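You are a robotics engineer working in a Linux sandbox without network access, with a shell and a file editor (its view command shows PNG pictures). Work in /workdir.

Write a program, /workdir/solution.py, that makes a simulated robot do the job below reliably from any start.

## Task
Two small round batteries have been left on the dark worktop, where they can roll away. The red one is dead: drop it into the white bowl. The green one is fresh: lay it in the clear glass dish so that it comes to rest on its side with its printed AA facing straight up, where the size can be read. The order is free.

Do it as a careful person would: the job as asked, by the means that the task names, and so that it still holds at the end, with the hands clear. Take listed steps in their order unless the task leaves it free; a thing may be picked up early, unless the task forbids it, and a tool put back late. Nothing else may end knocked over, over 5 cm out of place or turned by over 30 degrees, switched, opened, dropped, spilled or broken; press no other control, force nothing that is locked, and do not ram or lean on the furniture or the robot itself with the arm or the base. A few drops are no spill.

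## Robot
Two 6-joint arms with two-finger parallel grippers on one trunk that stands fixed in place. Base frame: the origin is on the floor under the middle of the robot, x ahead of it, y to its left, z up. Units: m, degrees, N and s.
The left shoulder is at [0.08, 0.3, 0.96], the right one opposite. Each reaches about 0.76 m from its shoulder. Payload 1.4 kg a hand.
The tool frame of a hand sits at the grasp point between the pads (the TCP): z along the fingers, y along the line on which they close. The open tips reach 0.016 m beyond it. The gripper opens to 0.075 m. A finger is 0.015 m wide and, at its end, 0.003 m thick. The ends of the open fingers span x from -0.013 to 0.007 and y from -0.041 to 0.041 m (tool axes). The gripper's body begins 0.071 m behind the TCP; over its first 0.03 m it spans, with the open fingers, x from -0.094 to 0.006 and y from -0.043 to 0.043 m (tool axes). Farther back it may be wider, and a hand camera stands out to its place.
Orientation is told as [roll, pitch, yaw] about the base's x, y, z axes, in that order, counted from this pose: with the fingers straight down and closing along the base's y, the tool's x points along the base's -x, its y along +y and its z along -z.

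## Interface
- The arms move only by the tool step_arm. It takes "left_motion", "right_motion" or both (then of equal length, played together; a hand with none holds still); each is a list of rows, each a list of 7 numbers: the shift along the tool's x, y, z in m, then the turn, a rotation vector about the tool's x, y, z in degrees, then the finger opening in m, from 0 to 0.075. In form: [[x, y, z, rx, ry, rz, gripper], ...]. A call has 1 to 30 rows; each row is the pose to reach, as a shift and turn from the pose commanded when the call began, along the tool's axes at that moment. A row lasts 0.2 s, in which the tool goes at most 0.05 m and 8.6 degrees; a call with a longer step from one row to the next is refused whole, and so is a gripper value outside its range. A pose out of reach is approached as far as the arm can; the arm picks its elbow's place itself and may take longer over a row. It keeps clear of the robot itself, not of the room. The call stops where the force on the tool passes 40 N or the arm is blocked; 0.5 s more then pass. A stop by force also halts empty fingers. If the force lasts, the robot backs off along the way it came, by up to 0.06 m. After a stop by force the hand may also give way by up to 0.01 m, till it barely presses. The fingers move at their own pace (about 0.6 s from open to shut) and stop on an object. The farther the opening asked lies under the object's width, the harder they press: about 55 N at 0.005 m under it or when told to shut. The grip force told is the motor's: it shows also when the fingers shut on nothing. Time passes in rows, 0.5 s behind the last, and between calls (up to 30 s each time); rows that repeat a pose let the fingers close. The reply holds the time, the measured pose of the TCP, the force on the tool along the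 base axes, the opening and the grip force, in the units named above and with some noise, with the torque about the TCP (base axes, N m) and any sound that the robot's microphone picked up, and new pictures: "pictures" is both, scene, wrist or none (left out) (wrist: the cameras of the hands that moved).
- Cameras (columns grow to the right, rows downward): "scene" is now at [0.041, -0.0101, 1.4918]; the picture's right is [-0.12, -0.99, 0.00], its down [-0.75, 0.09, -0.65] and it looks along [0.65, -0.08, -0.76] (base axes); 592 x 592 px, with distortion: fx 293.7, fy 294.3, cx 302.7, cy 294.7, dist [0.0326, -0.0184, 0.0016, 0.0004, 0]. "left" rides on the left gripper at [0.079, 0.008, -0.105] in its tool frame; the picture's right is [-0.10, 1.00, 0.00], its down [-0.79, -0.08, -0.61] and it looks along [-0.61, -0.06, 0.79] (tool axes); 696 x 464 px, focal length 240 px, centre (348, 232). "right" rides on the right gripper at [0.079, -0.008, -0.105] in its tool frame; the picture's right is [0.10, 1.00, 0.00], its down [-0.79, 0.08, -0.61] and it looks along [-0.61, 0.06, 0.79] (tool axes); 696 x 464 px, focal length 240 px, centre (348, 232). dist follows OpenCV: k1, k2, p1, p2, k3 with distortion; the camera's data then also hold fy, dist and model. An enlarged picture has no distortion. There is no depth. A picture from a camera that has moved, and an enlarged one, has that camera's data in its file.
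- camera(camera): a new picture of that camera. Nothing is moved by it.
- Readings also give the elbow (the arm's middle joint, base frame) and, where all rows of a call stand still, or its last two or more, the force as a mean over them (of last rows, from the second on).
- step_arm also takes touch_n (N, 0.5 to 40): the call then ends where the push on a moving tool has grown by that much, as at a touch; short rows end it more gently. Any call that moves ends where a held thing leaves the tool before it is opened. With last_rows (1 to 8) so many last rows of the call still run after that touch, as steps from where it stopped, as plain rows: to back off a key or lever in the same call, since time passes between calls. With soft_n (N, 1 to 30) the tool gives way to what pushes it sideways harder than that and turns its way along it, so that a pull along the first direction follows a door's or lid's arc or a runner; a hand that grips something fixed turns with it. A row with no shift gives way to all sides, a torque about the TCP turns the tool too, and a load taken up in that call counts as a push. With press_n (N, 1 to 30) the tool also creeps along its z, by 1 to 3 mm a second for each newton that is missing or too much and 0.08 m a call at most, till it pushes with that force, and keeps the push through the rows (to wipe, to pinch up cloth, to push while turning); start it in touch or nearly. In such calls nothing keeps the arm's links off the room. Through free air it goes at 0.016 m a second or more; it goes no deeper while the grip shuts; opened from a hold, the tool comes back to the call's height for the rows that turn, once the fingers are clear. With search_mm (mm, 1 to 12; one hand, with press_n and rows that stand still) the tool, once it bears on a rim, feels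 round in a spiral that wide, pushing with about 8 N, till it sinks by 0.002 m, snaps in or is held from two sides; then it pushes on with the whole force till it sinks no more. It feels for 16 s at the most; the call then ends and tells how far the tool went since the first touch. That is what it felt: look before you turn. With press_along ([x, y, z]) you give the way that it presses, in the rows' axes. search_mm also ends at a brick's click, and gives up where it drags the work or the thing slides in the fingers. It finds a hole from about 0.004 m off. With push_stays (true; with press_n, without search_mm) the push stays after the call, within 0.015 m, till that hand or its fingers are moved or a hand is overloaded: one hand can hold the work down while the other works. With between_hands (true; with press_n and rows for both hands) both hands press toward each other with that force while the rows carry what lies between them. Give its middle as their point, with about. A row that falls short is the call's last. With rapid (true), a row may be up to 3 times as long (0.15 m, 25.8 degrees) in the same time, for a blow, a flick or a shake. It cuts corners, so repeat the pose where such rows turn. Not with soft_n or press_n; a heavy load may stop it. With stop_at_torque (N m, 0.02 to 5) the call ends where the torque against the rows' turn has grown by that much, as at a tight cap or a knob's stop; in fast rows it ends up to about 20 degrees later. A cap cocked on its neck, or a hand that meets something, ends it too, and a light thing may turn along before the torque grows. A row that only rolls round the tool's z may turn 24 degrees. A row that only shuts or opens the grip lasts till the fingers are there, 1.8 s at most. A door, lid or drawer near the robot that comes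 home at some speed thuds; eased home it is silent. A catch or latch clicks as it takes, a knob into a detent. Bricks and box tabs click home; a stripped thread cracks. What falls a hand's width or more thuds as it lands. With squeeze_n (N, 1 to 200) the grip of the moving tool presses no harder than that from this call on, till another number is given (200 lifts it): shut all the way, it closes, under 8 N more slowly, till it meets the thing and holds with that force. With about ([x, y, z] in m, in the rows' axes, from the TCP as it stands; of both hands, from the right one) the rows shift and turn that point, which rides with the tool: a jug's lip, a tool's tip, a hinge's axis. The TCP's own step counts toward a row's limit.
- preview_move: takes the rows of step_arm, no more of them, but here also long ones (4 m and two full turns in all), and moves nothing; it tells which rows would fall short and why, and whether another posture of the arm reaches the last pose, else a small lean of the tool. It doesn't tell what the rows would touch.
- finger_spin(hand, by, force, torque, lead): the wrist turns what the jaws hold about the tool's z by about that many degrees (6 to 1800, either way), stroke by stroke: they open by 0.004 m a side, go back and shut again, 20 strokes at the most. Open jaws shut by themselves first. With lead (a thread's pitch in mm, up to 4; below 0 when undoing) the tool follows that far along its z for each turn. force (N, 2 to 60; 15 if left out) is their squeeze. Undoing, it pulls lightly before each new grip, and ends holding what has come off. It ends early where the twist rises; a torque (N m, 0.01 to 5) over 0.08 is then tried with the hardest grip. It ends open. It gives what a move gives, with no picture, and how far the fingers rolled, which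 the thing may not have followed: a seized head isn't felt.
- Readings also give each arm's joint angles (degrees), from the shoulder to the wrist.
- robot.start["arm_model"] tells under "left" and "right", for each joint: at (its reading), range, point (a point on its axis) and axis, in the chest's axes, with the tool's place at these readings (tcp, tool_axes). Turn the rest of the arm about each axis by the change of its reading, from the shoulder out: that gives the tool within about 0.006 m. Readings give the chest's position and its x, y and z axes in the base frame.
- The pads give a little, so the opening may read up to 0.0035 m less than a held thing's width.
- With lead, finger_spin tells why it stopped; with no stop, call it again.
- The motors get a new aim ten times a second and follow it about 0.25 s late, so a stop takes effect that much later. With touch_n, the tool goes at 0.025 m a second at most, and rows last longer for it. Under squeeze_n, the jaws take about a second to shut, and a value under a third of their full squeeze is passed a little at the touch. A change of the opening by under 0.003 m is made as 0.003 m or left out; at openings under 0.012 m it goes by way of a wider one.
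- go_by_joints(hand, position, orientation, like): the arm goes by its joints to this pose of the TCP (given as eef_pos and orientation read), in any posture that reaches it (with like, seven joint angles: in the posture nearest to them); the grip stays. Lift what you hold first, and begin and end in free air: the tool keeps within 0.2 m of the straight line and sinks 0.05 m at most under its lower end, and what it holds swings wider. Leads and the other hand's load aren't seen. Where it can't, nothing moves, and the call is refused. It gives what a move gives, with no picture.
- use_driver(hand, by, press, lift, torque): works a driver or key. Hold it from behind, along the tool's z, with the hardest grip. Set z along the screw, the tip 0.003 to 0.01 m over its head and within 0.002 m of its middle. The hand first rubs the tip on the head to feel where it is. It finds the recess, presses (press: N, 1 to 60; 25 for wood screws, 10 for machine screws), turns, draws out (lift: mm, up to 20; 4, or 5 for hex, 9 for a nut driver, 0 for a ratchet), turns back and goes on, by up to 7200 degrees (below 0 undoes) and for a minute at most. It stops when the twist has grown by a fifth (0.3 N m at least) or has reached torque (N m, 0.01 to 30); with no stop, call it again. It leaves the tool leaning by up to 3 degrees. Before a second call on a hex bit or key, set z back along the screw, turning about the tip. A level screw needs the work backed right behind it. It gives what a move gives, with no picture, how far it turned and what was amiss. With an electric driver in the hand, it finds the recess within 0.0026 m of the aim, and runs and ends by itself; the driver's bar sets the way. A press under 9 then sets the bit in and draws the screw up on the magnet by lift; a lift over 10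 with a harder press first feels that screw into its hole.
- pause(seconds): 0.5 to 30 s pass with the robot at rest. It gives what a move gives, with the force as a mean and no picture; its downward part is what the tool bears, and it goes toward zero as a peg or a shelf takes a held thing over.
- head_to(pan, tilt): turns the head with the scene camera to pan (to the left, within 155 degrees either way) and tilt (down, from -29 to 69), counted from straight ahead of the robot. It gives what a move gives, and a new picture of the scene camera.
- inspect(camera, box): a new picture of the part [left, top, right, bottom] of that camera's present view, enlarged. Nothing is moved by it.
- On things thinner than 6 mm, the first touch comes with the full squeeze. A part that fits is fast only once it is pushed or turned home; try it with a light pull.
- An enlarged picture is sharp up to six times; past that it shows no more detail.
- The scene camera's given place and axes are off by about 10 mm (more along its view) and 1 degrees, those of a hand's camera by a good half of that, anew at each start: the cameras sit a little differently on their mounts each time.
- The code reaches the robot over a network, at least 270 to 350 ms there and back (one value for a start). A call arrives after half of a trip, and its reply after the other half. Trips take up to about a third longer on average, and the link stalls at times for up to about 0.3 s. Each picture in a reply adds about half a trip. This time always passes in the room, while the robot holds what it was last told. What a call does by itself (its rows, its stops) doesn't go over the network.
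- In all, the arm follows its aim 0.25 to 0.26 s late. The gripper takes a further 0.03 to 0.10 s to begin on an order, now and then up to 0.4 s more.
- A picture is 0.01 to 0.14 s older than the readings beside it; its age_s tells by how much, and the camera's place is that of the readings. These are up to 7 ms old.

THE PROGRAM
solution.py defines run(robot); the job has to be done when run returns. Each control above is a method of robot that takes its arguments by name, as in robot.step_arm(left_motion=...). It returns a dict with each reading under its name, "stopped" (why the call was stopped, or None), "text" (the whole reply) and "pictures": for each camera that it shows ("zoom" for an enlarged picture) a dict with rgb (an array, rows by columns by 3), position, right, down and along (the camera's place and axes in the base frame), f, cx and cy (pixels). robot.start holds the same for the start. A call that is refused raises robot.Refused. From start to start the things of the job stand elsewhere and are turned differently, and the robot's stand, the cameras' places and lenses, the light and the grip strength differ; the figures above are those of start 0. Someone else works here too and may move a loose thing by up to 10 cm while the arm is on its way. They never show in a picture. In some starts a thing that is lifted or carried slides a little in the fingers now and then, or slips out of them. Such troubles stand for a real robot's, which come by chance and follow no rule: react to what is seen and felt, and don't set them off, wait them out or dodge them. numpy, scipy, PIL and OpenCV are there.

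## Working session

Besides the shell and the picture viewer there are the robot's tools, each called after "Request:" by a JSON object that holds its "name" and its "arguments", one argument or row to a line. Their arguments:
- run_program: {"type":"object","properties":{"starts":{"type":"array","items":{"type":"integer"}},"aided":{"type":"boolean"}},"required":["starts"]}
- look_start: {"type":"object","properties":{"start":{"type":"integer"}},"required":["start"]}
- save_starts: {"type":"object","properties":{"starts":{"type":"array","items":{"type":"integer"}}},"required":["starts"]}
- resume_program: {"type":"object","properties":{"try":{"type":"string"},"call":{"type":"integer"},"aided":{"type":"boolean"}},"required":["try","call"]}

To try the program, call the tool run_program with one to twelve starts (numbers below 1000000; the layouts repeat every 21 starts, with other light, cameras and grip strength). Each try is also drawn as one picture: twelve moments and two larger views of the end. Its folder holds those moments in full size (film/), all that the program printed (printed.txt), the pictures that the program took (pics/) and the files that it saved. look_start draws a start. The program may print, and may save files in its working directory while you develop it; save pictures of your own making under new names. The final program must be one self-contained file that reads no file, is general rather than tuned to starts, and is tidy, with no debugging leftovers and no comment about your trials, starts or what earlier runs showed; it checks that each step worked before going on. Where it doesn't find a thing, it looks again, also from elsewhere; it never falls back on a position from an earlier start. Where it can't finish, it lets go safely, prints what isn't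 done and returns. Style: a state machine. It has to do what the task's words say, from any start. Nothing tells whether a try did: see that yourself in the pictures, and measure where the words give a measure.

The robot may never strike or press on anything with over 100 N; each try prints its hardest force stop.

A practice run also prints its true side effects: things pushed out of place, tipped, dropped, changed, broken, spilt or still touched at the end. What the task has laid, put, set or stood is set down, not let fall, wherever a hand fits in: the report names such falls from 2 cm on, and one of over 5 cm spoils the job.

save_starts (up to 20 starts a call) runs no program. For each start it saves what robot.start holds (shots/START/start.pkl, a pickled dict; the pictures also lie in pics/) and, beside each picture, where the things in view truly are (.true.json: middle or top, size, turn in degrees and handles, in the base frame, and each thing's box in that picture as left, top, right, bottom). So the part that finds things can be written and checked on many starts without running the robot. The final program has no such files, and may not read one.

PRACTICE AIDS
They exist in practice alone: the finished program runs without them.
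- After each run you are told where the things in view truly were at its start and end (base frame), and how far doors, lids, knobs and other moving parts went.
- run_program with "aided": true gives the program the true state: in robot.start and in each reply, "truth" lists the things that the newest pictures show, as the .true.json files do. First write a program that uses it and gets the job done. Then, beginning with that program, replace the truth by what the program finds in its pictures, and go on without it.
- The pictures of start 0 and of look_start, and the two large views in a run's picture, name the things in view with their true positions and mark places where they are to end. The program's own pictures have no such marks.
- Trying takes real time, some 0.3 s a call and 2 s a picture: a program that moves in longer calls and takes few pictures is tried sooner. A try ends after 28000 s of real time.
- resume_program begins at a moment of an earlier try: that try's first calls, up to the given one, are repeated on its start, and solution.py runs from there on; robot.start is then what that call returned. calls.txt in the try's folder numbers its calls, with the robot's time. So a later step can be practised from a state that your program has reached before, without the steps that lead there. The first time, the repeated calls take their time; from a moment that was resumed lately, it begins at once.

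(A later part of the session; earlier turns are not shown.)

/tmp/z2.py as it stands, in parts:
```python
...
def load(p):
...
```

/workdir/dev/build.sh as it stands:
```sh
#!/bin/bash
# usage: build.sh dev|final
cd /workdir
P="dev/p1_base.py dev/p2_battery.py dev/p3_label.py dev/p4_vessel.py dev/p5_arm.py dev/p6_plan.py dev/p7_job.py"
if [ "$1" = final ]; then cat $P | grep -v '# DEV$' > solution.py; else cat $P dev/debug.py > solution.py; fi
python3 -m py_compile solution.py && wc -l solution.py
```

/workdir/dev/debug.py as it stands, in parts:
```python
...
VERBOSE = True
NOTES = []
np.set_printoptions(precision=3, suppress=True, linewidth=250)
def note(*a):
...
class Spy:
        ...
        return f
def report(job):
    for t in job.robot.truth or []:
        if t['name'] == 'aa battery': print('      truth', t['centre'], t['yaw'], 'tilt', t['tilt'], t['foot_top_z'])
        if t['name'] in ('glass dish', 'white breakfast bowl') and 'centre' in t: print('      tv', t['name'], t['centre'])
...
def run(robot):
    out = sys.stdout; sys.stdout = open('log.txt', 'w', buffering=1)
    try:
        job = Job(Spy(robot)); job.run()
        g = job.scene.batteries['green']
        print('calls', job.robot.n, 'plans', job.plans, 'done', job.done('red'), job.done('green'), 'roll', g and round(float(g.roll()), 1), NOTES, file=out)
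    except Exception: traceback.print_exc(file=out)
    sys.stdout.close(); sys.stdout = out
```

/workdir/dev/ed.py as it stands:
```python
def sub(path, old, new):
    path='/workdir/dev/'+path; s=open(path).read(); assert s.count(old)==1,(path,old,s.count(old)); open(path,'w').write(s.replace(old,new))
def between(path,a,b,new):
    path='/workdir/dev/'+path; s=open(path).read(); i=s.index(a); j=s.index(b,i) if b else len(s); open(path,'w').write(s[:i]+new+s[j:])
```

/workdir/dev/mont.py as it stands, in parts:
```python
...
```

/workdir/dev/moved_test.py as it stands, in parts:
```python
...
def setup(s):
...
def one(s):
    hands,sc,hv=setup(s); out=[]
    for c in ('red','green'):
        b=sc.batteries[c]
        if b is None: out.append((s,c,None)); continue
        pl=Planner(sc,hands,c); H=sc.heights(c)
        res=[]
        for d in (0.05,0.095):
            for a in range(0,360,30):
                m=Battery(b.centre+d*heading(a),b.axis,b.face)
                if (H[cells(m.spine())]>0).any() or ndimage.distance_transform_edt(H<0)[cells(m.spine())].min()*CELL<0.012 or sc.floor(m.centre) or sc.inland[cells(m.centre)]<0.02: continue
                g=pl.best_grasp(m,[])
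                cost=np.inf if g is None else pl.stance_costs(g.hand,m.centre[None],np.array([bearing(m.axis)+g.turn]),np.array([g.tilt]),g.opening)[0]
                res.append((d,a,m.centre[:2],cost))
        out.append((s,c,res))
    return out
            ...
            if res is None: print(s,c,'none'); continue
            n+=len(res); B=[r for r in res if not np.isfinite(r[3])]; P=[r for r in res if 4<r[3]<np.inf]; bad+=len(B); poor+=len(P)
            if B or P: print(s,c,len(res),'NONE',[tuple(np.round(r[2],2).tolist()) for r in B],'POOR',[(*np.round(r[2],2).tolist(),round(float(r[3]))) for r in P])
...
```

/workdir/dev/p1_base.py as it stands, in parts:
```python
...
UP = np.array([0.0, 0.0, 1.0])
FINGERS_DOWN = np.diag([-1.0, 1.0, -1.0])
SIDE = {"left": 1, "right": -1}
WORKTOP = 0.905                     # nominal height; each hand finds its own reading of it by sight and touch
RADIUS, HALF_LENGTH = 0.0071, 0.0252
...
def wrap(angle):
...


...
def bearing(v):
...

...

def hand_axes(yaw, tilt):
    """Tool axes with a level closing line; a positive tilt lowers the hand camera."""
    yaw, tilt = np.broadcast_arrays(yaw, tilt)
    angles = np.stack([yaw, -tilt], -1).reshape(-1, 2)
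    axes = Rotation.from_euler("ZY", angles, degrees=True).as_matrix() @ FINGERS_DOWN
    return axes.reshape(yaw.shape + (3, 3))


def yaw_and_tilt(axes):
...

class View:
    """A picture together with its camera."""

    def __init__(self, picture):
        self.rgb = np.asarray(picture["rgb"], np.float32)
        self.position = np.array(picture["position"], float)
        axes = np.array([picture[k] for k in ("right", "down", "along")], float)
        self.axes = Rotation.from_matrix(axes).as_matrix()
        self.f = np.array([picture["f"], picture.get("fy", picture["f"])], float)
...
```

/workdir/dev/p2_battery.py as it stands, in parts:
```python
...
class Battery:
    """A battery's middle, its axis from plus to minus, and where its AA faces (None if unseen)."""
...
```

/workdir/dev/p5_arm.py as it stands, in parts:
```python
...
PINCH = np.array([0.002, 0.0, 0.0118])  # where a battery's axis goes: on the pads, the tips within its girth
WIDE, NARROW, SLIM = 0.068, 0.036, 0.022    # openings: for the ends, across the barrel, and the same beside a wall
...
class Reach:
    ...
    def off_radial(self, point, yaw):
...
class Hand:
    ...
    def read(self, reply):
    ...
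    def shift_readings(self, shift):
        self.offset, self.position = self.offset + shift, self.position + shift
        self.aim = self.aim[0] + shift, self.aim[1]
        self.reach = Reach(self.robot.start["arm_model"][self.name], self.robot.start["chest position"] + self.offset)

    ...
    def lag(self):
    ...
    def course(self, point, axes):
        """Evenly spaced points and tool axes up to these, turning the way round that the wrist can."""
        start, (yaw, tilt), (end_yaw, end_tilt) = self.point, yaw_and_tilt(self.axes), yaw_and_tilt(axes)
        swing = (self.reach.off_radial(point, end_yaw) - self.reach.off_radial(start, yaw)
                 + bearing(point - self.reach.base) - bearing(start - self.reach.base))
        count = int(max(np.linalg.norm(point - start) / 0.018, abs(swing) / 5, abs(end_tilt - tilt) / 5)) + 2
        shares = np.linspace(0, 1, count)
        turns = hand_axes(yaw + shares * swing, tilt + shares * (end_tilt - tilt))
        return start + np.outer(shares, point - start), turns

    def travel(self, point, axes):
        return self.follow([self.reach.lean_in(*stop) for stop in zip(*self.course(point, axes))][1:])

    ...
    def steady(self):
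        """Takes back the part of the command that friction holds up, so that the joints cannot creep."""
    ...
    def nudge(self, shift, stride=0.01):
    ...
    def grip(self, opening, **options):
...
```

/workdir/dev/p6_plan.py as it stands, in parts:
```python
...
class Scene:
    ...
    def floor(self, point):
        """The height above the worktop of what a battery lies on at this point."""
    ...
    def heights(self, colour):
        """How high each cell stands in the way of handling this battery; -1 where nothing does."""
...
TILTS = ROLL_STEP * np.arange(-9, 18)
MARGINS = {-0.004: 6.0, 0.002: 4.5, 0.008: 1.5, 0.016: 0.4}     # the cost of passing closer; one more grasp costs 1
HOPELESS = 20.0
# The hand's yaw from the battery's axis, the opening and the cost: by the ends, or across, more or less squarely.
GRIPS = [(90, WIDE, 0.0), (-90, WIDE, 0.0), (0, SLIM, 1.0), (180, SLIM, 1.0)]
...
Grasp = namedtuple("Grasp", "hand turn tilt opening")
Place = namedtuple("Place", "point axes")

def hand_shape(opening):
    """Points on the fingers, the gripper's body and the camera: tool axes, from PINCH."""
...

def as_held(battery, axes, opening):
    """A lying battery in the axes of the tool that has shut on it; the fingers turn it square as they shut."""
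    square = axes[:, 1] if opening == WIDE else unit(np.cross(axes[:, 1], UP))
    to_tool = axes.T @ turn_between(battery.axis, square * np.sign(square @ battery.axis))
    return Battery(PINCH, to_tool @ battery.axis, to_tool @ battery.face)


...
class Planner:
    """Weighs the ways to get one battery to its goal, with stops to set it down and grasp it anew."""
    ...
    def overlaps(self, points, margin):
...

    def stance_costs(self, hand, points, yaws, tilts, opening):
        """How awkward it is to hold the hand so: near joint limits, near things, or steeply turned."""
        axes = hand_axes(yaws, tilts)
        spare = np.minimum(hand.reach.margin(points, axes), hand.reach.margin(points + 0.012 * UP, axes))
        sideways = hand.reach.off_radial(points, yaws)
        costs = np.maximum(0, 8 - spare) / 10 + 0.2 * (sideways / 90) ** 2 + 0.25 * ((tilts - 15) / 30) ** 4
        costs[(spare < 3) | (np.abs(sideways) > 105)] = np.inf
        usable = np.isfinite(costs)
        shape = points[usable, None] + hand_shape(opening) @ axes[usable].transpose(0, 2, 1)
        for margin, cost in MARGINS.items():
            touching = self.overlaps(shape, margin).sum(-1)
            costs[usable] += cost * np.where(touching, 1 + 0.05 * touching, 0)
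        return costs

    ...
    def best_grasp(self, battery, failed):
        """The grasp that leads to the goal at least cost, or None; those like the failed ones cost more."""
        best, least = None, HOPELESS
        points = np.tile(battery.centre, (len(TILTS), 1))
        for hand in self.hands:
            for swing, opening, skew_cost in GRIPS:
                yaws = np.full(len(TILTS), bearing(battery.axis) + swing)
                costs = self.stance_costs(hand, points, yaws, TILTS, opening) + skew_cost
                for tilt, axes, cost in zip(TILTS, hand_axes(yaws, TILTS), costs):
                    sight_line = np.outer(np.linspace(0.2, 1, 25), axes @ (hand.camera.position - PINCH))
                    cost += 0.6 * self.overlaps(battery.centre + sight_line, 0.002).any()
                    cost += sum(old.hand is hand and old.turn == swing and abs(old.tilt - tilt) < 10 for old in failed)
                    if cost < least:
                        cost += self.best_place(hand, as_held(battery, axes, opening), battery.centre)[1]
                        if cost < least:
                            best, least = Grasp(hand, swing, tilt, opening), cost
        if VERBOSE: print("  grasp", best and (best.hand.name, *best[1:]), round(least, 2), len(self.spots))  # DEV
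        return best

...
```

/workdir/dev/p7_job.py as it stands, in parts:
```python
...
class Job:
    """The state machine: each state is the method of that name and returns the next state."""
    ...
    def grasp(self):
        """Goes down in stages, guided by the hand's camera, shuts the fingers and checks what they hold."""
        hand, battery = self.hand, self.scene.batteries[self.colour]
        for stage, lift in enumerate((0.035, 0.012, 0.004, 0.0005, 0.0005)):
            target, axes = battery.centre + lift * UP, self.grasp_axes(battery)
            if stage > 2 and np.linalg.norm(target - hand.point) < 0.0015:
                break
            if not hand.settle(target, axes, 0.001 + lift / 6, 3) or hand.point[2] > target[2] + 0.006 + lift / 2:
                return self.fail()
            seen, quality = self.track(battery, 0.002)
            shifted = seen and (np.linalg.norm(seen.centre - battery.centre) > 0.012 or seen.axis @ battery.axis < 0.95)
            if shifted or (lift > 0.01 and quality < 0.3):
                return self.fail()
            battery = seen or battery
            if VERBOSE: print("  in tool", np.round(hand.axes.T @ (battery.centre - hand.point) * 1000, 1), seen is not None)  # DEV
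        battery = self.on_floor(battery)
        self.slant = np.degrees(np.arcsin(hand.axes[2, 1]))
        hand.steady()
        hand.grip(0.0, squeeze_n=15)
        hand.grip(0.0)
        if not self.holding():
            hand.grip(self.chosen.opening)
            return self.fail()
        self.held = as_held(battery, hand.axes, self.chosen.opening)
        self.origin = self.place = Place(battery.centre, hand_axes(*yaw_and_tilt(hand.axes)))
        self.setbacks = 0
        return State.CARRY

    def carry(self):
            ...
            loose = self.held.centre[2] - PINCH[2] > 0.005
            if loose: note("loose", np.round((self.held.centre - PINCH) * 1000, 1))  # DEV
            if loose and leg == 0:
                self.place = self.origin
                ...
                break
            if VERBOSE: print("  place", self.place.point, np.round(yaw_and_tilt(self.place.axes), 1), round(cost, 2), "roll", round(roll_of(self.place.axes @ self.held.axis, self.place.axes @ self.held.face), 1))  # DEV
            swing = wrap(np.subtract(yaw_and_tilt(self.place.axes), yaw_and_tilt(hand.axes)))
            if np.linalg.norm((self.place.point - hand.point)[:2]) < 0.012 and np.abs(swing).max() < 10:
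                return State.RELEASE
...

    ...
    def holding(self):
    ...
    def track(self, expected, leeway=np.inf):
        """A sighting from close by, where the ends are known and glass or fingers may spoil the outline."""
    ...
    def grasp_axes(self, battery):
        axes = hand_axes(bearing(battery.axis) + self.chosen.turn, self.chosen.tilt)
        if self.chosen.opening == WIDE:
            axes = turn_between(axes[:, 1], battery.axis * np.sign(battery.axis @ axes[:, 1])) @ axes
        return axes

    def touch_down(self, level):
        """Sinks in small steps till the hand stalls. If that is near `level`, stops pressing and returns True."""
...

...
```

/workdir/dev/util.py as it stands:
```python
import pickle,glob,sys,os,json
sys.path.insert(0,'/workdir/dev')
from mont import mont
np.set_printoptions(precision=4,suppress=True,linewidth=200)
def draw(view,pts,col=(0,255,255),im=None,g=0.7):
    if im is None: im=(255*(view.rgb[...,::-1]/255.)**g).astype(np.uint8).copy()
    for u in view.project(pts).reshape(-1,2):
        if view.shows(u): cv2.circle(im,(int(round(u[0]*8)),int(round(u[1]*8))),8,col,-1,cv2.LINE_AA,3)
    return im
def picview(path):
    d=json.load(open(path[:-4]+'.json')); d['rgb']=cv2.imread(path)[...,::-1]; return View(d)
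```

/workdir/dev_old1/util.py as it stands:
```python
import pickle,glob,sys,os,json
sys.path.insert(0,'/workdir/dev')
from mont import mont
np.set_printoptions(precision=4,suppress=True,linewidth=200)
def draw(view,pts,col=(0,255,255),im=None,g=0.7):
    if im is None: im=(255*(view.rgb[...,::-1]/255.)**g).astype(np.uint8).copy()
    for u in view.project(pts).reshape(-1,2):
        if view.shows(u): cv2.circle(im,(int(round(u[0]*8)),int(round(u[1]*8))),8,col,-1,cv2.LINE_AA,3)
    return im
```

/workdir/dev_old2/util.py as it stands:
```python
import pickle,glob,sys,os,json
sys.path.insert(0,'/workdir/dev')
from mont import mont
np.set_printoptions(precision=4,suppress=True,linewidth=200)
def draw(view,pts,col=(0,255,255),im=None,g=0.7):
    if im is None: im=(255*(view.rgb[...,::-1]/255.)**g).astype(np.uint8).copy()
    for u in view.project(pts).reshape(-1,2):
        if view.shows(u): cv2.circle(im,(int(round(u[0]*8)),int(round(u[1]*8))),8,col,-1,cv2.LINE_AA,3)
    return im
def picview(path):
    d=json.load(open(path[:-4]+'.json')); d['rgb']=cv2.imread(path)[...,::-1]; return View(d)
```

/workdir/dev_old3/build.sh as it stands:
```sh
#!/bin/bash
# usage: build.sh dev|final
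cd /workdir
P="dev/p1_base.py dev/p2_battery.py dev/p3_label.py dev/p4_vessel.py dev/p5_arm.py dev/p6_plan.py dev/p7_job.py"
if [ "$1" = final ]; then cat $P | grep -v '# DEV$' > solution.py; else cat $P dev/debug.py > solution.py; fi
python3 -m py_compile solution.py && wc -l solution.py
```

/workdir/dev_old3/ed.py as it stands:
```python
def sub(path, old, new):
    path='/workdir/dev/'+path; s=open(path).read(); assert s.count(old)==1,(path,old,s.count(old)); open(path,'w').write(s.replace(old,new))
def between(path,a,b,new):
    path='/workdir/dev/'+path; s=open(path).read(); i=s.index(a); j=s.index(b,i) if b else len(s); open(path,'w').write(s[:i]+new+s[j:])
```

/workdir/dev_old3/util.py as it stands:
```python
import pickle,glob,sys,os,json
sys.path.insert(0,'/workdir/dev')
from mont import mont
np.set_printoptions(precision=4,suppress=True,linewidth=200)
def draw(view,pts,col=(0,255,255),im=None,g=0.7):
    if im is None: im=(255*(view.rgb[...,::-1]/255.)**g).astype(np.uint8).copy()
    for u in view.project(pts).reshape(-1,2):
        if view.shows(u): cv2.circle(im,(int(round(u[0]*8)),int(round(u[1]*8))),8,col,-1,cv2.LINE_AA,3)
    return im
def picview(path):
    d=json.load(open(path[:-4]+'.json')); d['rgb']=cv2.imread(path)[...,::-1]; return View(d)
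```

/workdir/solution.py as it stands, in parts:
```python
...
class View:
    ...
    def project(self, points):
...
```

```bash
cd /workdir; cp -r dev dev_old4; cd dev; python3 - <<'E'
from ed import *
between('p1_base.py','def hand_axes(','class View:','''def hand_axes(yaw, tilt, bank=0.0):
    """Tool axes: a positive tilt lowers the hand camera, and a bank slopes the closing line."""
    yaw, tilt, bank = np.broadcast_arrays(yaw, tilt, bank)
    angles = np.stack([yaw, bank, -tilt], -1).reshape(-1, 3)
    axes = Rotation.from_euler("ZXY", angles, degrees=True).as_matrix() @ FINGERS_DOWN
    return axes.reshape(yaw.shape + (3, 3))


def hand_angles(axes):
    yaw, bank, pitch = Rotation.from_matrix(axes @ FINGERS_DOWN).as_euler("ZXY", degrees=True)
    return np.array([yaw, -pitch, bank])


''')
between('p5_arm.py','        start, (yaw, tilt), (end_yaw','    def travel(','''        start, first, last = self.point, hand_angles(self.axes), hand_angles(axes)
        swing = (self.reach.off_radial(point, last[0]) - self.reach.off_radial(start, first[0])
                 + bearing(point - self.reach.base) - bearing(start - self.reach.base))
        change = np.r_[swing, (last - first)[1:]]
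        count = int(max(np.linalg.norm(point - start) / 0.018, np.abs(change).max() / 5)) + 2
        shares = np.linspace(0, 1, count)
        return start + np.outer(shares, point - start), hand_axes(*(first + np.outer(shares, change)).T)

''')
between('p6_plan.py',"# The hand's yaw from the battery's axis",'Place = namedtuple','''# The hand's yaw from the battery's axis, its bank, the opening and the cost: by the ends, across the barrel more or
# less squarely, or across it with the hand banked, which reaches farther but holds with the fingertips alone.
GRIPS = [(90, 0, WIDE, 0.0), (-90, 0, WIDE, 0.0), (0, 0, SLIM, 1.0), (180, 0, SLIM, 1.0)]
GRIPS += [(end + skew, 0, NARROW + 0.0003 * abs(skew), (skew / 22) ** 2)
          for skew in range(-40, 41, 10) for end in (0, 180)]
GRIPS += [(end + skew, bank, 0.028 + 0.0003 * abs(skew), (skew / 22) ** 2 + 0.15 * abs(bank))
          for bank in (20, -20, 30, -30) for skew in (0, 20, -20) for end in (0, 180)]

Grasp = namedtuple("Grasp", "hand turn tilt bank opening")
''')
sub('p6_plan.py','''def as_held(''','''def headroom(grasp, opening):
    """How far the lower fingertip of a banked hand keeps PINCH above a lying battery's axis."""
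    return max(0.0, -(hand_shape(opening) @ hand_axes(0, grasp.tilt, grasp.bank)[2]).min() - RADIUS)


def as_held(''')
sub('p6_plan.py','''    def stance_costs(self, hand, points, yaws, tilts, opening):''','''    def stance_costs(self, hand, points, yaws, tilts, opening, bank=0):''')
sub('p6_plan.py','''        axes = hand_axes(yaws, tilts)
        spare''','''        axes, shape = hand_axes(yaws, tilts, bank), hand_shape(opening)
        body_height = points[:, 2] - WORKTOP + (axes[:, 2] @ shape[shape[:, 2] < -0.07].T).min(-1)
        spare''')
sub('p6_plan.py','''        costs[(spare < 3) | (np.abs(sideways) > 105)] = np.inf
        usable = np.isfinite(costs)
        shape = points[usable, None] + hand_shape(opening) @ axes[usable].transpose(0, 2, 1)
        for margin, cost in MARGINS.items():
            touching = self.overlaps(shape, margin).sum(-1)
''','''        costs[(spare < 3) | (np.abs(sideways) > 105) | (body_height < 0.012)] = np.inf
        usable = np.isfinite(costs)
        placed = points[usable, None] + shape @ axes[usable].transpose(0, 2, 1)
        for margin, cost in MARGINS.items():
            touching = self.overlaps(placed, margin).sum(-1)
''')
sub('p6_plan.py','''            for swing, opening, skew_cost in GRIPS:
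                yaws = np.full(len(TILTS), bearing(battery.axis) + swing)
                costs = self.stance_costs(hand, points, yaws, TILTS, opening) + skew_cost
                for tilt, axes, cost in zip(TILTS, hand_axes(yaws, TILTS), costs):
''','''            for swing, bank, opening, grip_cost in GRIPS:
                if FORCE_BANK and len(NOTES) < FORCE_BANK and abs(bank) != 30: continue  # DEV
                yaws = np.full(len(TILTS), bearing(battery.axis) + swing)
                costs = self.stance_costs(hand, points, yaws, TILTS, opening, bank) + grip_cost
                for tilt, axes, cost in zip(TILTS, hand_axes(yaws, TILTS, bank), costs):
''')
sub('p6_plan.py','Grasp(hand, swing, tilt, opening), cost','Grasp(hand, swing, tilt, bank, opening), cost')
sub('p7_job.py','''            target, axes = battery.centre + lift * UP, self.grasp_axes(battery)
''','''            axes = self.grasp_axes(battery)
            upward = UP - axes[2, 1] * axes[:, 1]
            target = battery.centre + (lift + headroom(self.chosen, self.chosen.opening)) * upward / upward[2]
''')
sub('p7_job.py','''        self.slant = np.degrees(np.arcsin(hand.axes[2, 1]))
        hand.steady()
        hand.grip(0.0, squeeze_n=15)
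        hand.grip(0.0)
        if not self.holding():
''','''        yaw, tilt, self.slant = hand_angles(hand.axes)
        self.shut()
        if self.chosen.bank: note("BANKED", self.colour, hand.name, self.chosen[1:4], np.round(hand_angles(hand.axes)), hand.width); self.track(battery)  # DEV
        if not self.holding():
''')
sub('p7_job.py','hand_axes(*yaw_and_tilt(hand.axes)))','hand_axes(yaw, tilt, self.chosen.bank))')
sub('p7_job.py','np.round(yaw_and_tilt(self.place.axes), 1)','np.round(hand_angles(self.place.axes), 1)')
sub('p7_job.py','''            swing = wrap(np.subtract(yaw_and_tilt(self.place.axes), yaw_and_tilt(hand.axes)))
''','''            swing = wrap(hand_angles(self.place.axes) - hand_angles(hand.axes))[:2]
''')
sub('p7_job.py','''self.chosen.turn, self.chosen.tilt)
''','''self.chosen.turn, self.chosen.tilt, self.chosen.bank)
''')
sub('p7_job.py','''    def touch_down(self, level):''','''    def shut(self):
        """Shuts the fingers. A banked hand sinks as they narrow, so that its lower fingertip stays on the floor."""
        hand, grasp = self.hand, self.chosen
        if grasp.bank:
            hand.opening = SLIM
            hand.nudge((headroom(grasp, 2 * RADIUS) - headroom(grasp, grasp.opening) - 0.003) * UP, stride=0.003)
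        else:
            hand.steady()
        hand.grip(0.0, squeeze_n=15)
        hand.grip(0.0)

    def touch_down(self, level):''')
sub('debug.py','NOTES = []','NOTES = []\nFORCE_BANK = 0')
E
cd ..; sed -i 's/g.opening)\[0\]$/g.opening,g.bank)[0]+0.15*abs(g.bank)/' dev/moved_test.py; sed -i 's/4<r\[3\]<np.inf/6.5<r[3]<np.inf/' dev/moved_test.py; grep -n yaw_and_tilt dev/p*.py; dev/build.sh dev; time OMP_NUM_THREADS=1 python3 dev/moved_test.py 0 1 3 4 6 8 9 13 14 15 18 19 20
```

```text
dev/plan_test.py:32:            out.append(f"{c[0]}:{g.hand.name[0]}{'E' if g.opening==WIDE else 'A%d'%(wrap(2*g.turn)/2)} {g.tilt:.0f}({c0:.1f})>{yaw_and_tilt(p.axes)[1]:.0f}{'*' if sc.vessels[c].holds(p.point) else np.round(p.point[:2],2)}r{b.roll():.0f}({cost:.1f})")
1415 solution.py
3 red 21 NONE [] POOR [(0.71, 0.15, 18), (0.7, 0.2, 18), (0.7, 0.1, 7)]
4 green 18 NONE [] POOR [(0.59, 0.04, 12)]
6 red 14 NONE [(0.67, 0.03)] POOR []
9 red 16 NONE [] POOR [(0.58, -0.1, 8)]
14 red 20 NONE [(0.69, -0.08), (0.68, -0.03)] POOR []
455 3 5
real	4m39.889s
user	8m54.104s
sys	0m5.777s
```

```bash
cd /workdir; cat > /tmp/t5.py <<'E'
import sys
src=open('/workdir/dev/moved_test.py').read().split("def one(s)")[0]
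exec(src)
s=int(sys.argv[1]); c=sys.argv[2]
hands,sc,hv=setup(s); b=sc.batteries[c]
print(b.centre,bearing(b.axis),{k:v.centre for k,v in sc.vessels.items()})
pl=Planner(sc,hands,c)
for xy in eval(sys.argv[3]):
  m=Battery(np.r_[xy,b.centre[2]],b.axis,b.face); print(xy)
  for h in hands:
    print(' ',h.name,'dist',np.linalg.norm((m.centre-h.reach.base)[:2]).round(3),'off',wrap(2*h.reach.off_radial(m.centre,bearing(m.axis)))/2)
    for bank in (0,20,-20,30,-30,35,-35):
      for sk in (0,10,-10,20,-20,30,-30):
        for e in (0,180):
          cs=pl.stance_costs(h,np.tile(m.centre,(len(TILTS),1)),np.full(len(TILTS),bearing(b.axis)+e+sk),TILTS,0.028+0.0003*abs(sk),bank)
          if np.isfinite(cs).any(): print('    bank',bank,'turn',e+sk,'tilt',TILTS[cs.argmin()].round(),'cost',cs.min().round(1))
H=sc.heights(c); im=np.uint8(np.clip(H*3000+60,0,255)); cv2.imwrite('/workdir/pics/a.png',im[::-1,::-1])
E
python3 /tmp/t5.py 6 red "[(0.666,0.04),(0.673,0.03)]"; python3 /tmp/t5.py 14 red "[(0.69,-0.08),(0.68,-0.03)]"; python3 /tmp/t5.py 3 red "[(0.71,0.15)]"
```

```text
[0.5737 0.0307 0.9121] -119.99999999999999 {'red': array([0.468, 0.174]), 'green': array([ 0.428, -0.246])}
(0.666, 0.04)
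  left dist 0.659 off 83.22140842542996
    bank -30 turn 160 tilt 36.0 cost 2.7
    bank -30 turn 150 tilt 36.0 cost 0.5
    bank 35 turn 20 tilt 33.0 cost 0.2
    bank 35 turn 30 tilt 26.0 cost 0.1
    bank -35 turn 170 tilt 26.0 cost 0.7
    bank -35 turn 160 tilt 26.0 cost 0.1
    bank -35 turn 150 tilt 28.0 cost 0.1
  right dist 0.695 off 30.705129852560646
(0.673, 0.03)
  left dist 0.67 off 83.77141689991896
    bank -30 turn 150 tilt 39.0 cost 2.5
    bank 35 turn 30 tilt 33.0 cost 0.1
    bank -35 turn 160 tilt 31.0 cost 0.8
    bank -35 turn 150 tilt 31.0 cost 0.3
  right dist 0.696 off 31.704818295607822
[ 0.5944 -0.082   0.9121] 18.0 {'red': array([0.57 , 0.128]), 'green': array([ 0.596, -0.296])}
(0.69, -0.08)
  left dist 0.736 off 49.093291111816484
  right dist 0.667 off -1.2466955811032676
    bank 30 turn -30 tilt 39.0 cost 7.3
    bank 35 turn -30 tilt 36.0 cost 6.8
    bank -35 turn 30 tilt 36.0 cost 1.0
(0.68, -0.03)
  left dist 0.702 off 46.02066813168045
  right dist 0.676 off -5.528966150370508
[0.615  0.1478 0.9121] -36.0 {'red': array([0.522, 0.286]), 'green': array([ 0.488, -0.184])}
(0.71, 0.15)
  left dist 0.667 off -23.013752536581904
    bank 30 turn -10 tilt 39.0 cost 14.8
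    bank 30 turn -20 tilt 39.0 cost 13.8
    bank 30 turn -30 tilt 39.0 cost 6.9
    bank 35 turn -10 tilt 36.0 cost 14.7
    bank 35 turn -20 tilt 36.0 cost 13.8
    bank 35 turn -30 tilt 33.0 cost 6.9
  right dist 0.791 off -70.70111186328194
```

```bash
cd /workdir/dev; python3 - <<'E'
from ed import *
sub('p6_plan.py','for skew in (0, 20, -20) for end','for skew in range(-30, 31, 15) for end')
E
cd ..; dev/build.sh dev
```

```text
1415 solution.py
```

Request:
{"name": "run_program", "arguments": {
  "starts": [2106],
  "aided": true
}}

```text
start 2106: the program ran to its end; ended at 246 s after 106 calls; force stops 0; side effects: none; picture: runs/022_start2106/film.png
truly, at the start (base frame, m): aa battery middle [0.474, -0.017, 0.912], turned 111.0 degrees; glass dish top [0.425, -0.242, 0.91], turned -66.0 degrees; aa battery middle [0.576, 0.039, 0.912], turned -120.0 degrees; bowl top [0.468, 0.178, 0.912], turned -60.0 degrees; white breakfast bowl middle [0.468, 0.178, 0.936], turned -60.0 degrees; red onion middle [0.447, -0.667, 0.963], turned -50.0 degrees; coffee tally sheet middle [0.51, -0.475, 0.905], its own corners [[0.371, -0.375, 0.905], [0.379, -0.585, 0.905], [0.649, -0.575, 0.905], [0.641, -0.365, 0.906]], 100% lying open; glass dish middle [0.425, -0.242, 0.928], turned -66.0 degrees; red onion middle [0.414, -0.712, 0.947], turned 155.0 degrees; pen middle [0.528, -0.449, 0.909], turned -165.0 degrees; red onion middle [0.413, -0.759, 0.986], turned -152.0 degrees; red onion middle [0.475, -0.708, 0.938], turned -7.0 degrees; yellow onion middle [0.514, -0.669, 0.946], turned -81.0 degrees; red onion middle [0.476, -0.744, 0.985], turned 141.0 degrees; yellow onion middle [0.392, -0.79, 0.939], turned -176.0 degrees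; red onion middle [0.448, -0.759, 0.937], turned -118.0 degrees
truly, at the end (base frame, m): aa battery middle [0.452, -0.239, 0.917], turned 91.0 degrees; glass dish top [0.425, -0.242, 0.91], turned -66.0 degrees; aa battery middle [0.459, 0.175, 0.919], turned -135.0 degrees; bowl top [0.468, 0.178, 0.912], turned -60.0 degrees; red onion middle [0.447, -0.667, 0.963], turned -50.0 degrees; coffee tally sheet middle [0.51, -0.475, 0.905], its own corners [[0.371, -0.375, 0.905], [0.379, -0.585, 0.905], [0.649, -0.575, 0.905], [0.641, -0.365, 0.906]], 100% lying open; glass dish middle [0.425, -0.242, 0.928], turned -66.0 degrees; red onion middle [0.414, -0.712, 0.947], turned 155.0 degrees; pen middle [0.528, -0.449, 0.909], turned -165.0 degrees; red onion middle [0.413, -0.759, 0.986], turned -152.0 degrees; oven temperature dial middle [0.319, 0.63, 0.805], turned to -0.0 degrees (shut 0.0, open 260.0); yellow onion middle [0.514, -0.669, 0.946], turned -81.0 degrees; red onion middle [0.475, -0.708, 0.938], turned -7.0 degrees; red onion middle [0.476, -0.744, 0.985], turned 141.0 degrees; white breakfast bowl middle [0.468, 0.178, 0.936], turned -60.0 degrees; yellow onion middle [0.392, -0.79, 0.939], turned -176.0 degrees
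truly, parts that move: oven temperature dial turns from 0 (shut) to 260 (open) degrees: -0 at the start, -0 to -0 on the way, -0 at the end; pod chamber lid turns from 0 (shut) to 85 (open) degrees: -0 at the start, -0 to -0 on the way, -0 at the end; small cup key slides from 0 (shut) to 3 (open) mm: -0 at the start, -0 to -0 on the way, -0 at the end; cutlery drawer slides from 0 (shut) to 440 (open) mm: 0 at the start, 0 to 0 on the way, 0 at the end
calls 106 plans 5 done True True roll 4.8 []
```

```bash
cd /workdir/dev; python3 - <<'E'
from ed import *
import pickle
st=pickle.load(open('/workdir/shots/6/start.pkl','rb'))
sub('debug.py',"def report(job):","MODEL = "+repr(st['arm_model'])+"\ndef report(job):")
sub('debug.py',"""        job = Job(Spy(robot)); job.run()""","""        spy = Spy(robot)
        if 'left' not in (robot.start.get('pictures') or {}) or 'right' not in robot.start['pictures']:
            pics = {n: robot.camera(camera=n)['pictures'][n] for n in SIDE}
            spy.start = {'arm_model': MODEL, 'chest position': [0, 0, 0.96], **robot.start, **robot.pause(seconds=0.5), 'pictures': pics}
        job = Job(spy); job.run()""")
E
cd ..; dev/build.sh dev
```

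```text
1420 solution.py
```

Request:
{"name": "resume_program", "arguments": {
  "try": "021_start2106",
  "call": 30,
  "aided": true
}}

```text
start 2106: the program ran to its end; ended at 381 s after 122 calls; force stops 1, the hardest at 40 N; side effects: none; picture: runs/023_start2106/film.png
truly, at the start (base frame, m): aa battery middle [0.474, -0.017, 0.912], turned 111.0 degrees; glass dish top [0.425, -0.242, 0.91], turned -66.0 degrees; aa battery middle [0.576, 0.039, 0.912], turned -120.0 degrees; bowl top [0.468, 0.178, 0.912], turned -60.0 degrees; white breakfast bowl middle [0.468, 0.178, 0.936], turned -60.0 degrees; red onion middle [0.447, -0.667, 0.963], turned -50.0 degrees; coffee tally sheet middle [0.51, -0.475, 0.905], its own corners [[0.371, -0.375, 0.905], [0.379, -0.585, 0.905], [0.649, -0.575, 0.905], [0.641, -0.365, 0.906]], 100% lying open; glass dish middle [0.425, -0.242, 0.928], turned -66.0 degrees; red onion middle [0.414, -0.712, 0.947], turned 155.0 degrees; pen middle [0.528, -0.449, 0.909], turned -165.0 degrees; red onion middle [0.413, -0.759, 0.986], turned -152.0 degrees; red onion middle [0.475, -0.708, 0.938], turned -7.0 degrees; yellow onion middle [0.514, -0.669, 0.946], turned -81.0 degrees; red onion middle [0.476, -0.744, 0.985], turned 141.0 degrees; yellow onion middle [0.392, -0.79, 0.939], turned -176.0 degrees; red onion middle [0.448, -0.759, 0.937], turned -118.0 degrees
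truly, at the end (base frame, m): aa battery middle [0.446, -0.24, 0.917], turned 91.0 degrees; glass dish top [0.425, -0.242, 0.91], turned -66.0 degrees; aa battery middle [0.666, 0.04, 0.912], turned -121.0 degrees; bowl top [0.468, 0.178, 0.912], turned -60.0 degrees; red onion middle [0.447, -0.667, 0.963], turned -50.0 degrees; coffee tally sheet middle [0.51, -0.475, 0.905], its own corners [[0.371, -0.375, 0.905], [0.379, -0.585, 0.905], [0.649, -0.575, 0.905], [0.641, -0.365, 0.906]], 100% lying open; glass dish middle [0.425, -0.242, 0.928], turned -66.0 degrees; red onion middle [0.414, -0.712, 0.947], turned 155.0 degrees; pen middle [0.528, -0.449, 0.909], turned -165.0 degrees; red onion middle [0.413, -0.759, 0.986], turned -152.0 degrees; oven temperature dial middle [0.319, 0.63, 0.805], turned to -0.0 degrees (shut 0.0, open 260.0); yellow onion middle [0.514, -0.669, 0.946], turned -81.0 degrees; red onion middle [0.475, -0.708, 0.938], turned -7.0 degrees; red onion middle [0.476, -0.744, 0.985], turned 141.0 degrees; yellow onion middle [0.392, -0.79, 0.939], turned -176.0 degrees; white breakfast bowl middle [0.468, 0.178, 0.936], turned -60.0 degrees
truly, parts that move: oven temperature dial turns from 0 (shut) to 260 (open) degrees: -0 at the start, -0 to -0 on the way, -0 at the end; pod chamber lid turns from 0 (shut) to 85 (open) degrees: -0 at the start, -0 to -0 on the way, -0 at the end; small cup key slides from 0 (shut) to 3 (open) mm: -0 at the start, -0 to -0 on the way, -0 at the end; cutlery drawer slides from 0 (shut) to 440 (open) mm: 0 at the start, 0 to 0 on the way, 0 at the end; pan drawer slides from 0 (shut) to 440 (open) mm: 0 at the start, 0 to 0 on the way, 0 at the end
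calls 119 plans 5 done False True roll 5.1 ['STOP stopped in row 4 (left hand): the force on the tool passed its limit at 40 N (the readings are from after the stop); the commanded pose is now the measured one []']
```

```bash
cd /workdir; head -60 runs/023_start2106/log.txt | cut -c1-260; grep -n -B8 -A6 STOP runs/023_start2106/log.txt | cut -c1-260
```

```text
== PREPARE None
      truth [0.474, -0.017, 0.912] 111.0 tilt 0 [0.905, 0.919]
      truth [0.666, 0.04, 0.912] -121.0 tilt 110 [0.903, 0.921]
      tv glass dish [0.425, -0.242, 0.928]
      tv white breakfast bowl [0.468, 0.178, 0.936]
    l 99.8 16 [ 419.1  250.9 1154. ] q [  6.04 -29.44 116.11  18.44  86.36  -0.21] lag [ 0.24 -0.1   1.07 -1.05  0.04 -0.74] play [ 1.  -0.2  1.  -1.  -1.  -1. ] [-0.2, -0.3, -0.8] 0.0681
     # 2 inspect left
  calibrate left [-11.2   0.   15.4] 0.8924269357688606
    l 107.4 16 [ 269.1  458.8 1101.4] q [-36.78  -8.58  81.77  81.83  91.36   2.93] lag [-0.1   0.12  0.26 -0.38 -0.04 -0.09] play [-1.  1. -1.  1. -1. -1.] [0.0, -2.2, -1.1] 0.0681
    r 111.6 17 [ 417.3 -250.3 1155.6] q [  6.14 -29.83 116.07  18.68  86.3   -0.5 ] lag [ 0.09  0.28  1.11 -1.28  0.05 -0.47] play [ 1.   0.6  1.  -1.  -1.  -1. ] [0.9, 0.4, 2.3] 0.0681
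     # 5 inspect right
  calibrate right [ 5.1 -7.5  2.7] 0.7586465162152873
    r 118.9 16 [ 270.2 -459.4 1100.3] q [-36.69  -8.73  82.26  81.2   91.47   2.9 ] lag [-0.22  0.31 -0.27  0.25 -0.17 -0.1 ] play [-1.  1. -1.  1. -1. -1.] [-1.0, 2.2, -3.6] 0.0681
== SURVEY None
      truth [0.474, -0.017, 0.912] 111.0 tilt 0 [0.905, 0.919]
      truth [0.666, 0.04, 0.912] -121.0 tilt 110 [0.903, 0.921]
      tv glass dish [0.425, -0.242, 0.928]
      tv white breakfast bowl [0.468, 0.178, 0.936]
     # 7 head_to None
     gauge white bowl 0.93 1.03
     gauge glass dish 0.65 1.06
     vessel white bowl [0.48  0.172] 0.92 old None
     vessel glass dish [ 0.446 -0.244] 0.6 old None
     # 8 inspect scene
     fit red [675.1  28.6 911.4] 58.9 -0.011 0.95 False caps -3.72
     # 9 inspect scene
     fit green [489.9 -20.3 911.1] 113.3 0.007 0.91 False caps 3.33
label 80.12359525441013 0.002675689374686101
     roll 44.9 True
== PLAN None
      truth [0.474, -0.017, 0.912] 111.0 tilt 0 [0.905, 0.919]
      truth [0.666, 0.04, 0.912] -121.0 tilt 110 [0.903, 0.921]
      tv glass dish [0.425, -0.242, 0.928]
      tv white breakfast bowl [0.468, 0.178, 0.936]
  grasp None 20.0 14
  grasp ('right', -90, np.float64(18.0), 0, 0.068) 1.52 26
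== APPROACH green
      truth [0.474, -0.017, 0.912] 111.0 tilt 0 [0.905, 0.919]
      truth [0.666, 0.04, 0.912] -121.0 tilt 110 [0.903, 0.921]
      tv glass dish [0.425, -0.242, 0.928]
      tv white breakfast bowl [0.468, 0.178, 0.936]
    r 144.5 30 [487.5 -21.8 991.1] q [33.05 47.74 32.2  75.41 92.51  9.58] lag [ 0.06  0.98 -1.48  0.33  0.12 -0.11] play [ 1.   0.1  1.  -1.  -1.  -1. ] [1.0, 0.3, 1.7] 0.0681
     # 11 camera scene
     vessel white bowl [0.48  0.172] 0.91 old 0.91
     vessel glass dish [ 0.446 -0.244] 0.26 old 0.26
     # 12 inspect right
     fit green [470.3 -18.8 911.5] 108.4 -0.048 0.82 False caps 3.28
label 79.98166612462613 0.0033979493599823134
     roll 44.2 True
  offset right [0.    0.    0.001]
== WITHDRAW green
      truth [0.474, -0.017, 0.912] 111.0 tilt 0 [0.905, 0.919]
      tv white breakfast bowl [0.468, 0.178, 0.936]
      tv glass dish [0.425, -0.242, 0.928]
    r 150.2 5 [ 487.9  -21.2 1029.6] q [33.08 45.48 28.29 76.89 92.49  9.57] lag [ 0.03  0.26 -0.57 -0.17  0.15 -0.09] play [ 1. -1.  1. -1. -1. -1.] [-1.7, -1.1, -2.2] 0.0681
    r 156.9 29 [ 267.8 -459.9 1101.6] q [-37.22  -8.57  81.84  81.86  91.21   2.61] lag [ 0.3   0.08  0.38 -0.55  0.09  0.18] play [-1.  1. -1.  1. -1. -1.] [-1.5, 2.1, -3.5] 0.0681
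== SURVEY green
      truth [0.474, -0.017, 0.912] 111.0 tilt 0 [0.905, 0.919]
      tv glass dish [0.425, -0.242, 0.928]
      tv white breakfast bowl [0.468, 0.178, 0.936]
86-     # 21 inspect left
87-     fit red [686.4  16.7 937.5] 57.3 -0.099 0.73 False caps -2.9
88-     fit red [691.3  41.5 901.1] -107.9 -0.025 0.0 True caps -0.39
89-  offset left [ 0.02  -0.001 -0.024]
90-== WITHDRAW red
91-      truth [0.474, -0.017, 0.912] 111.0 tilt 0 [0.905, 0.919]
92-      truth [0.666, 0.04, 0.912] -121.0 tilt 110 [0.903, 0.921]
93-      tv white breakfast bowl [0.468, 0.178, 0.936]
94:NOTE STOP stopped in row 4 (left hand): the force on the tool passed its limit at 40 N (the readings are from after the stop); the commanded pose is now the measured one []
95-    l 186.3 35 [ 269.   461.4 1099.4] q [-41.51 -11.75  79.36  83.9   88.66  -0.61] lag [ 1.2   0.05 -0.22  0.15  1.21  0.34] play [-1.  -1.  -0.7  0.2 -1.  -1. ] [2.2, 0.9, 1.7] 0.0681
96-== SURVEY red
97-      truth [0.474, -0.017, 0.912] 111.0 tilt 0 [0.905, 0.919]
98-      truth [0.666, 0.04, 0.912] -121.0 tilt 110 [0.903, 0.921]
99-      tv glass dish [0.425, -0.242, 0.928]
100-      tv white breakfast bowl [0.468, 0.178, 0.936]
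```

```bash
cd /workdir; grep -v -e truth -e ' tv ' runs/023_start2106/log.txt | sed -n '42,90p' | cut -c1-220; sed -n 28,50p runs/023_start2106/calls.txt; ls runs/023_start2106/pics | grep png | tr '\n' ' '; ls runs/023_start2106/film
```

```text
     # 16 inspect scene
     fit red [675.3  28.6 911.4] 58.9 -0.012 0.95 False caps -3.34
     # 17 inspect scene
     fit green [490.  -20.3 911.1] 113.3 0.008 0.93 False caps 2.65
label 80.12497010219158 0.0027011018302747023
     roll 44.9 True
  offset right [ 0.02  -0.001  0.001]
== PLAN green
  grasp ('left', 150, np.float64(33.42857142857143), -30, 0.037) 6.9 17
== APPROACH red
    l 172.9 34 [ 681.5   36.8 1006.9] q [22.8  57.62 24.96 47.97 99.66 56.94] lag [ 0.1   0.07  2.72 -1.12  0.38  0.08] play [ 1.   1.  -1.  -1.   0.9  1. ] [-10.4, 5.5, -3.5] 0.0369
     # 20 camera scene
     vessel white bowl [0.482 0.17 ] 0.44 old 0.43
     vessel glass dish [ 0.444 -0.244] 0.6 old 0.6
     # 21 inspect left
     fit red [686.4  16.7 937.5] 57.3 -0.099 0.73 False caps -2.9
     fit red [691.3  41.5 901.1] -107.9 -0.025 0.0 True caps -0.39
  offset left [ 0.02  -0.001 -0.024]
== WITHDRAW red
NOTE STOP stopped in row 4 (left hand): the force on the tool passed its limit at 40 N (the readings are from after the stop); the commanded pose is now the measured one []
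    l 186.3 35 [ 269.   461.4 1099.4] q [-41.51 -11.75  79.36  83.9   88.66  -0.61] lag [ 1.2   0.05 -0.22  0.15  1.21  0.34] play [-1.  -1.  -0.7  0.2 -1.  -1. ] [2.2, 0.9, 1.7] 0.0681
== SURVEY red
     # 25 head_to None
     vessel white bowl [0.48  0.172] 0.91 old 0.91
     vessel glass dish [ 0.444 -0.244] 0.6 old 0.6
     # 26 inspect scene
     fit red [675.3  28.6 911.3] 58.9 -0.012 0.95 False caps -3.56
     # 27 inspect scene
     fit green [490.  -20.3 911.1] 113.4 0.008 0.91 False caps 3.06
label 79.12605309615726 0.002728187255364757
     roll 43.9 True
  offset left [ 0.008  0.011 -0.024]
== PLAN red
  grasp None 20.0 14
  grasp ('right', -90, np.float64(15.42857142857143), 0, 0.068) 1.44 26
== APPROACH green
    r 201.8 29 [488.6 -23.4 996.8] q [34.17 49.5  26.82 82.29 92.79 11.14] lag [ 0.13  0.21  1.29 -1.36 -0.32 -0.48] play [ 1.  1. -1. -1. -1. -1.] [-3.3, -2.2, -0.2] 0.0681
     # 29 camera scene
     vessel white bowl [0.48  0.172] 0.92 old 0.92
     vessel glass dish [ 0.356 -0.168] 0.19 old 0.16
     # 30 inspect right
     fit green [491.3 -18.9 908.7] 109.4 -0.013 0.88 False caps 3.45
label 81.88175674560298 0.002851340713698184
     roll 45.2 True
  offset right [ 0.02  -0.001  0.004]
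  offset right [ 0.018 -0.003  0.004]
== GRASP green
    r 209.3 15 [490.6 -21.1 947.9] q [34.76 54.56 29.3  80.04 94.91 14.55] lag [ 0.19  1.92 -1.78  0.38  0.35  0.18] play [ 1.   1.  -1.  -0.2  1.   1. ] [-1.3, -1.8, 0.0] 0.0681
     # 32 inspect right
28 84.4 s step_arm
29 91.3 s step_arm
30 93.2 s step_arm
31 93.6 s camera
32 94.2 s camera
33 95.7 s pause
34 99.8 s step_arm
35 100.2 s inspect
36 107.4 s step_arm
37 111.6 s step_arm
38 112.0 s inspect
39 118.9 s step_arm
40 120.2 s head_to
41 131.6 s inspect
42 132.7 s inspect
43 144.5 s step_arm
44 144.8 s camera
45 146.3 s inspect
46 150.2 s step_arm
47 156.9 s step_arm
48 158.3 s head_to
49 160.0 s inspect
50 161.1 s inspect
044_left.png 045_right.png 049_zoom.png 053_zoom.png 056_scene.png 057_zoom.png 059_zoom.png 062_scene.png 063_zoom.png 067_scene.png 068_zoom.png 069_zoom.png 073_scene.png 074_zoom.png 079_scene.png 080_zoom.png 081_zoom.png 084_scene.png 085_zoom.png 087_zoom.png 090_zoom.png 094_zoom.png 099_zoom.png 103_zoom.png 109_zoom.png 111_scene.png 112_zoom.png 124_zoom.png 126_zoom.png 130_scene.png 131_zoom.png 132_zoom.png 134_scene.png 135_zoom.png 137_zoom.png 139_zoom.png 144_zoom.png 148_zoom.png 150_zoom.png 156_zoom.png 159_scene.png 160_zoom.png 162_scene.png 163_zoom.png 174_zoom.png 177_zoom.png 180_scene.png 181_zoom.png 182_zoom.png 00_0s.png
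01_25s.png
02_59s.png
03_80s.png
04_119s.png
05_145s.png
06_173s.png
07_202s.png
08_249s.png
09_284s.png
10_341s.png
11_381s.png
```

```bash
cd /workdir; P=runs/023_start2106; python3 dev/mont.py 3 0.7 0.7 $P/pics/073_scene.png $P/pics/074_zoom.png $P/film/06_173s.png; sed -n 51,60p $P/calls.txt
```

```text
51 171.2 s step_arm
52 172.9 s step_arm
53 173.2 s camera
54 174.6 s inspect
55 177.5 s step_arm
56 184.4 s step_arm
57 186.3 s step_arm
58 187.6 s head_to
59 189.2 s inspect
60 190.2 s inspect
```

View /workdir/pics/a.png

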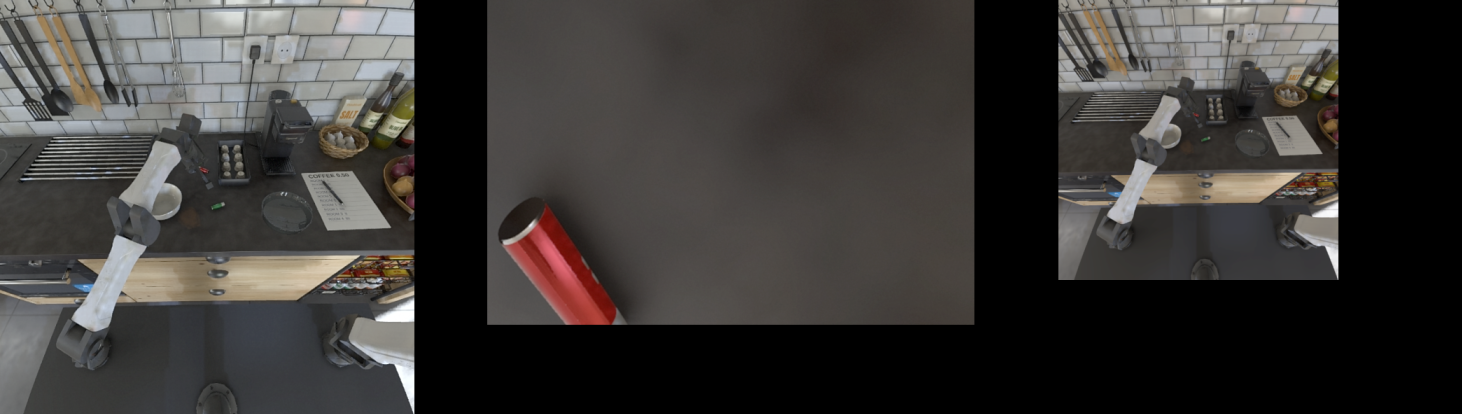

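```bash
cd /workdir; cat runs/023_start2106/pics/074_zoom.json; echo; python3 - <<'E'
exec(open('/workdir/solution.py').read()); exec(open('/workdir/dev/util.py').read())
v=picview('runs/023_start2106/pics/074_zoom.png')
print(v.project(np.array([[0.666,0.04,0.912],[0.655,0.0296,0.912],[0.6664,0.0177,0.9375]])), v.size)
E
grep -h "calibrate left" runs/018*/log.txt runs/019*/log.txt | head -30; grep -h "offset" runs/019*/log.txt | awk '{print}' | sort | uniq | shuf -n 12 --random-source=/workdir/solution.py
```

```text
{"position": [0.5274, 0.0078, 1.0208], "right": [-0.3295, 0.8051, -0.4934], "down": [0.0385, 0.5335, 0.8449], "along": [0.9434, 0.2593, -0.2068], "f": 719.7, "cx": 78.6, "cy": 694.5, "age_s": 0.032}
[[229.2389 384.9011]
 [219.534  328.752 ]
 [ 93.7064 409.1074]] [696 464]grep: runs/018*/log.txt: No such file or directory
grep: runs/019*/log.txt: No such file or directory
grep: runs/019*/log.txt: No such file or directory
```

```bash
cd /workdir; python3 - <<'E'
import re,glob,numpy as np
rows=[]
for f in glob.glob('runs/*/log.txt'):
    for l in open(f):
        m=re.match(r'\s+[lr] [\d.]+ (\d+) \[(.*?)\] q \[(.*?)\] lag \[(.*?)\] play \[.*?\] \[(.*?)\]',l)
        if m:
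            p=np.array(m[2].split(),float); q=np.array(m[3].split(),float); lag=np.array(m[4].split(),float); F=np.array(m[5].split(','),float)
            if p[2]>935: rows.append((q[2]-13.7,np.linalg.norm(F),abs(lag[2])))
rows=np.array(rows)
for a,b in ((0,12),(12,14),(14,16),(16,19),(19,22),(22,26),(26,32),(32,45),(45,150)):
    r=rows[(rows[:,0]>=a)&(rows[:,0]<b)]
    if len(r): print(a,b,len(r),'F med/max',np.median(r[:,1]).round(1),r[:,1].max().round(1),'lag med/max',np.median(r[:,2]),r[:,2].max())
E
```

```text
0 12 31 F med/max 6.3 12.3 lag med/max 1.68 8.52
12 14 88 F med/max 5.6 13.2 lag med/max 1.1949999999999998 3.67
14 16 101 F med/max 5.9 14.8 lag med/max 0.81 4.52
16 19 102 F med/max 6.3 15.5 lag med/max 1.06 4.19
19 22 44 F med/max 7.1 15.9 lag med/max 0.78 3.94
22 26 59 F med/max 7.1 15.5 lag med/max 0.69 2.41
26 32 109 F med/max 6.7 15.3 lag med/max 0.66 2.26
32 45 340 F med/max 6.1 14.3 lag med/max 0.54 3.09
45 150 1502 F med/max 4.0 13.9 lag med/max 0.5 2.88
```

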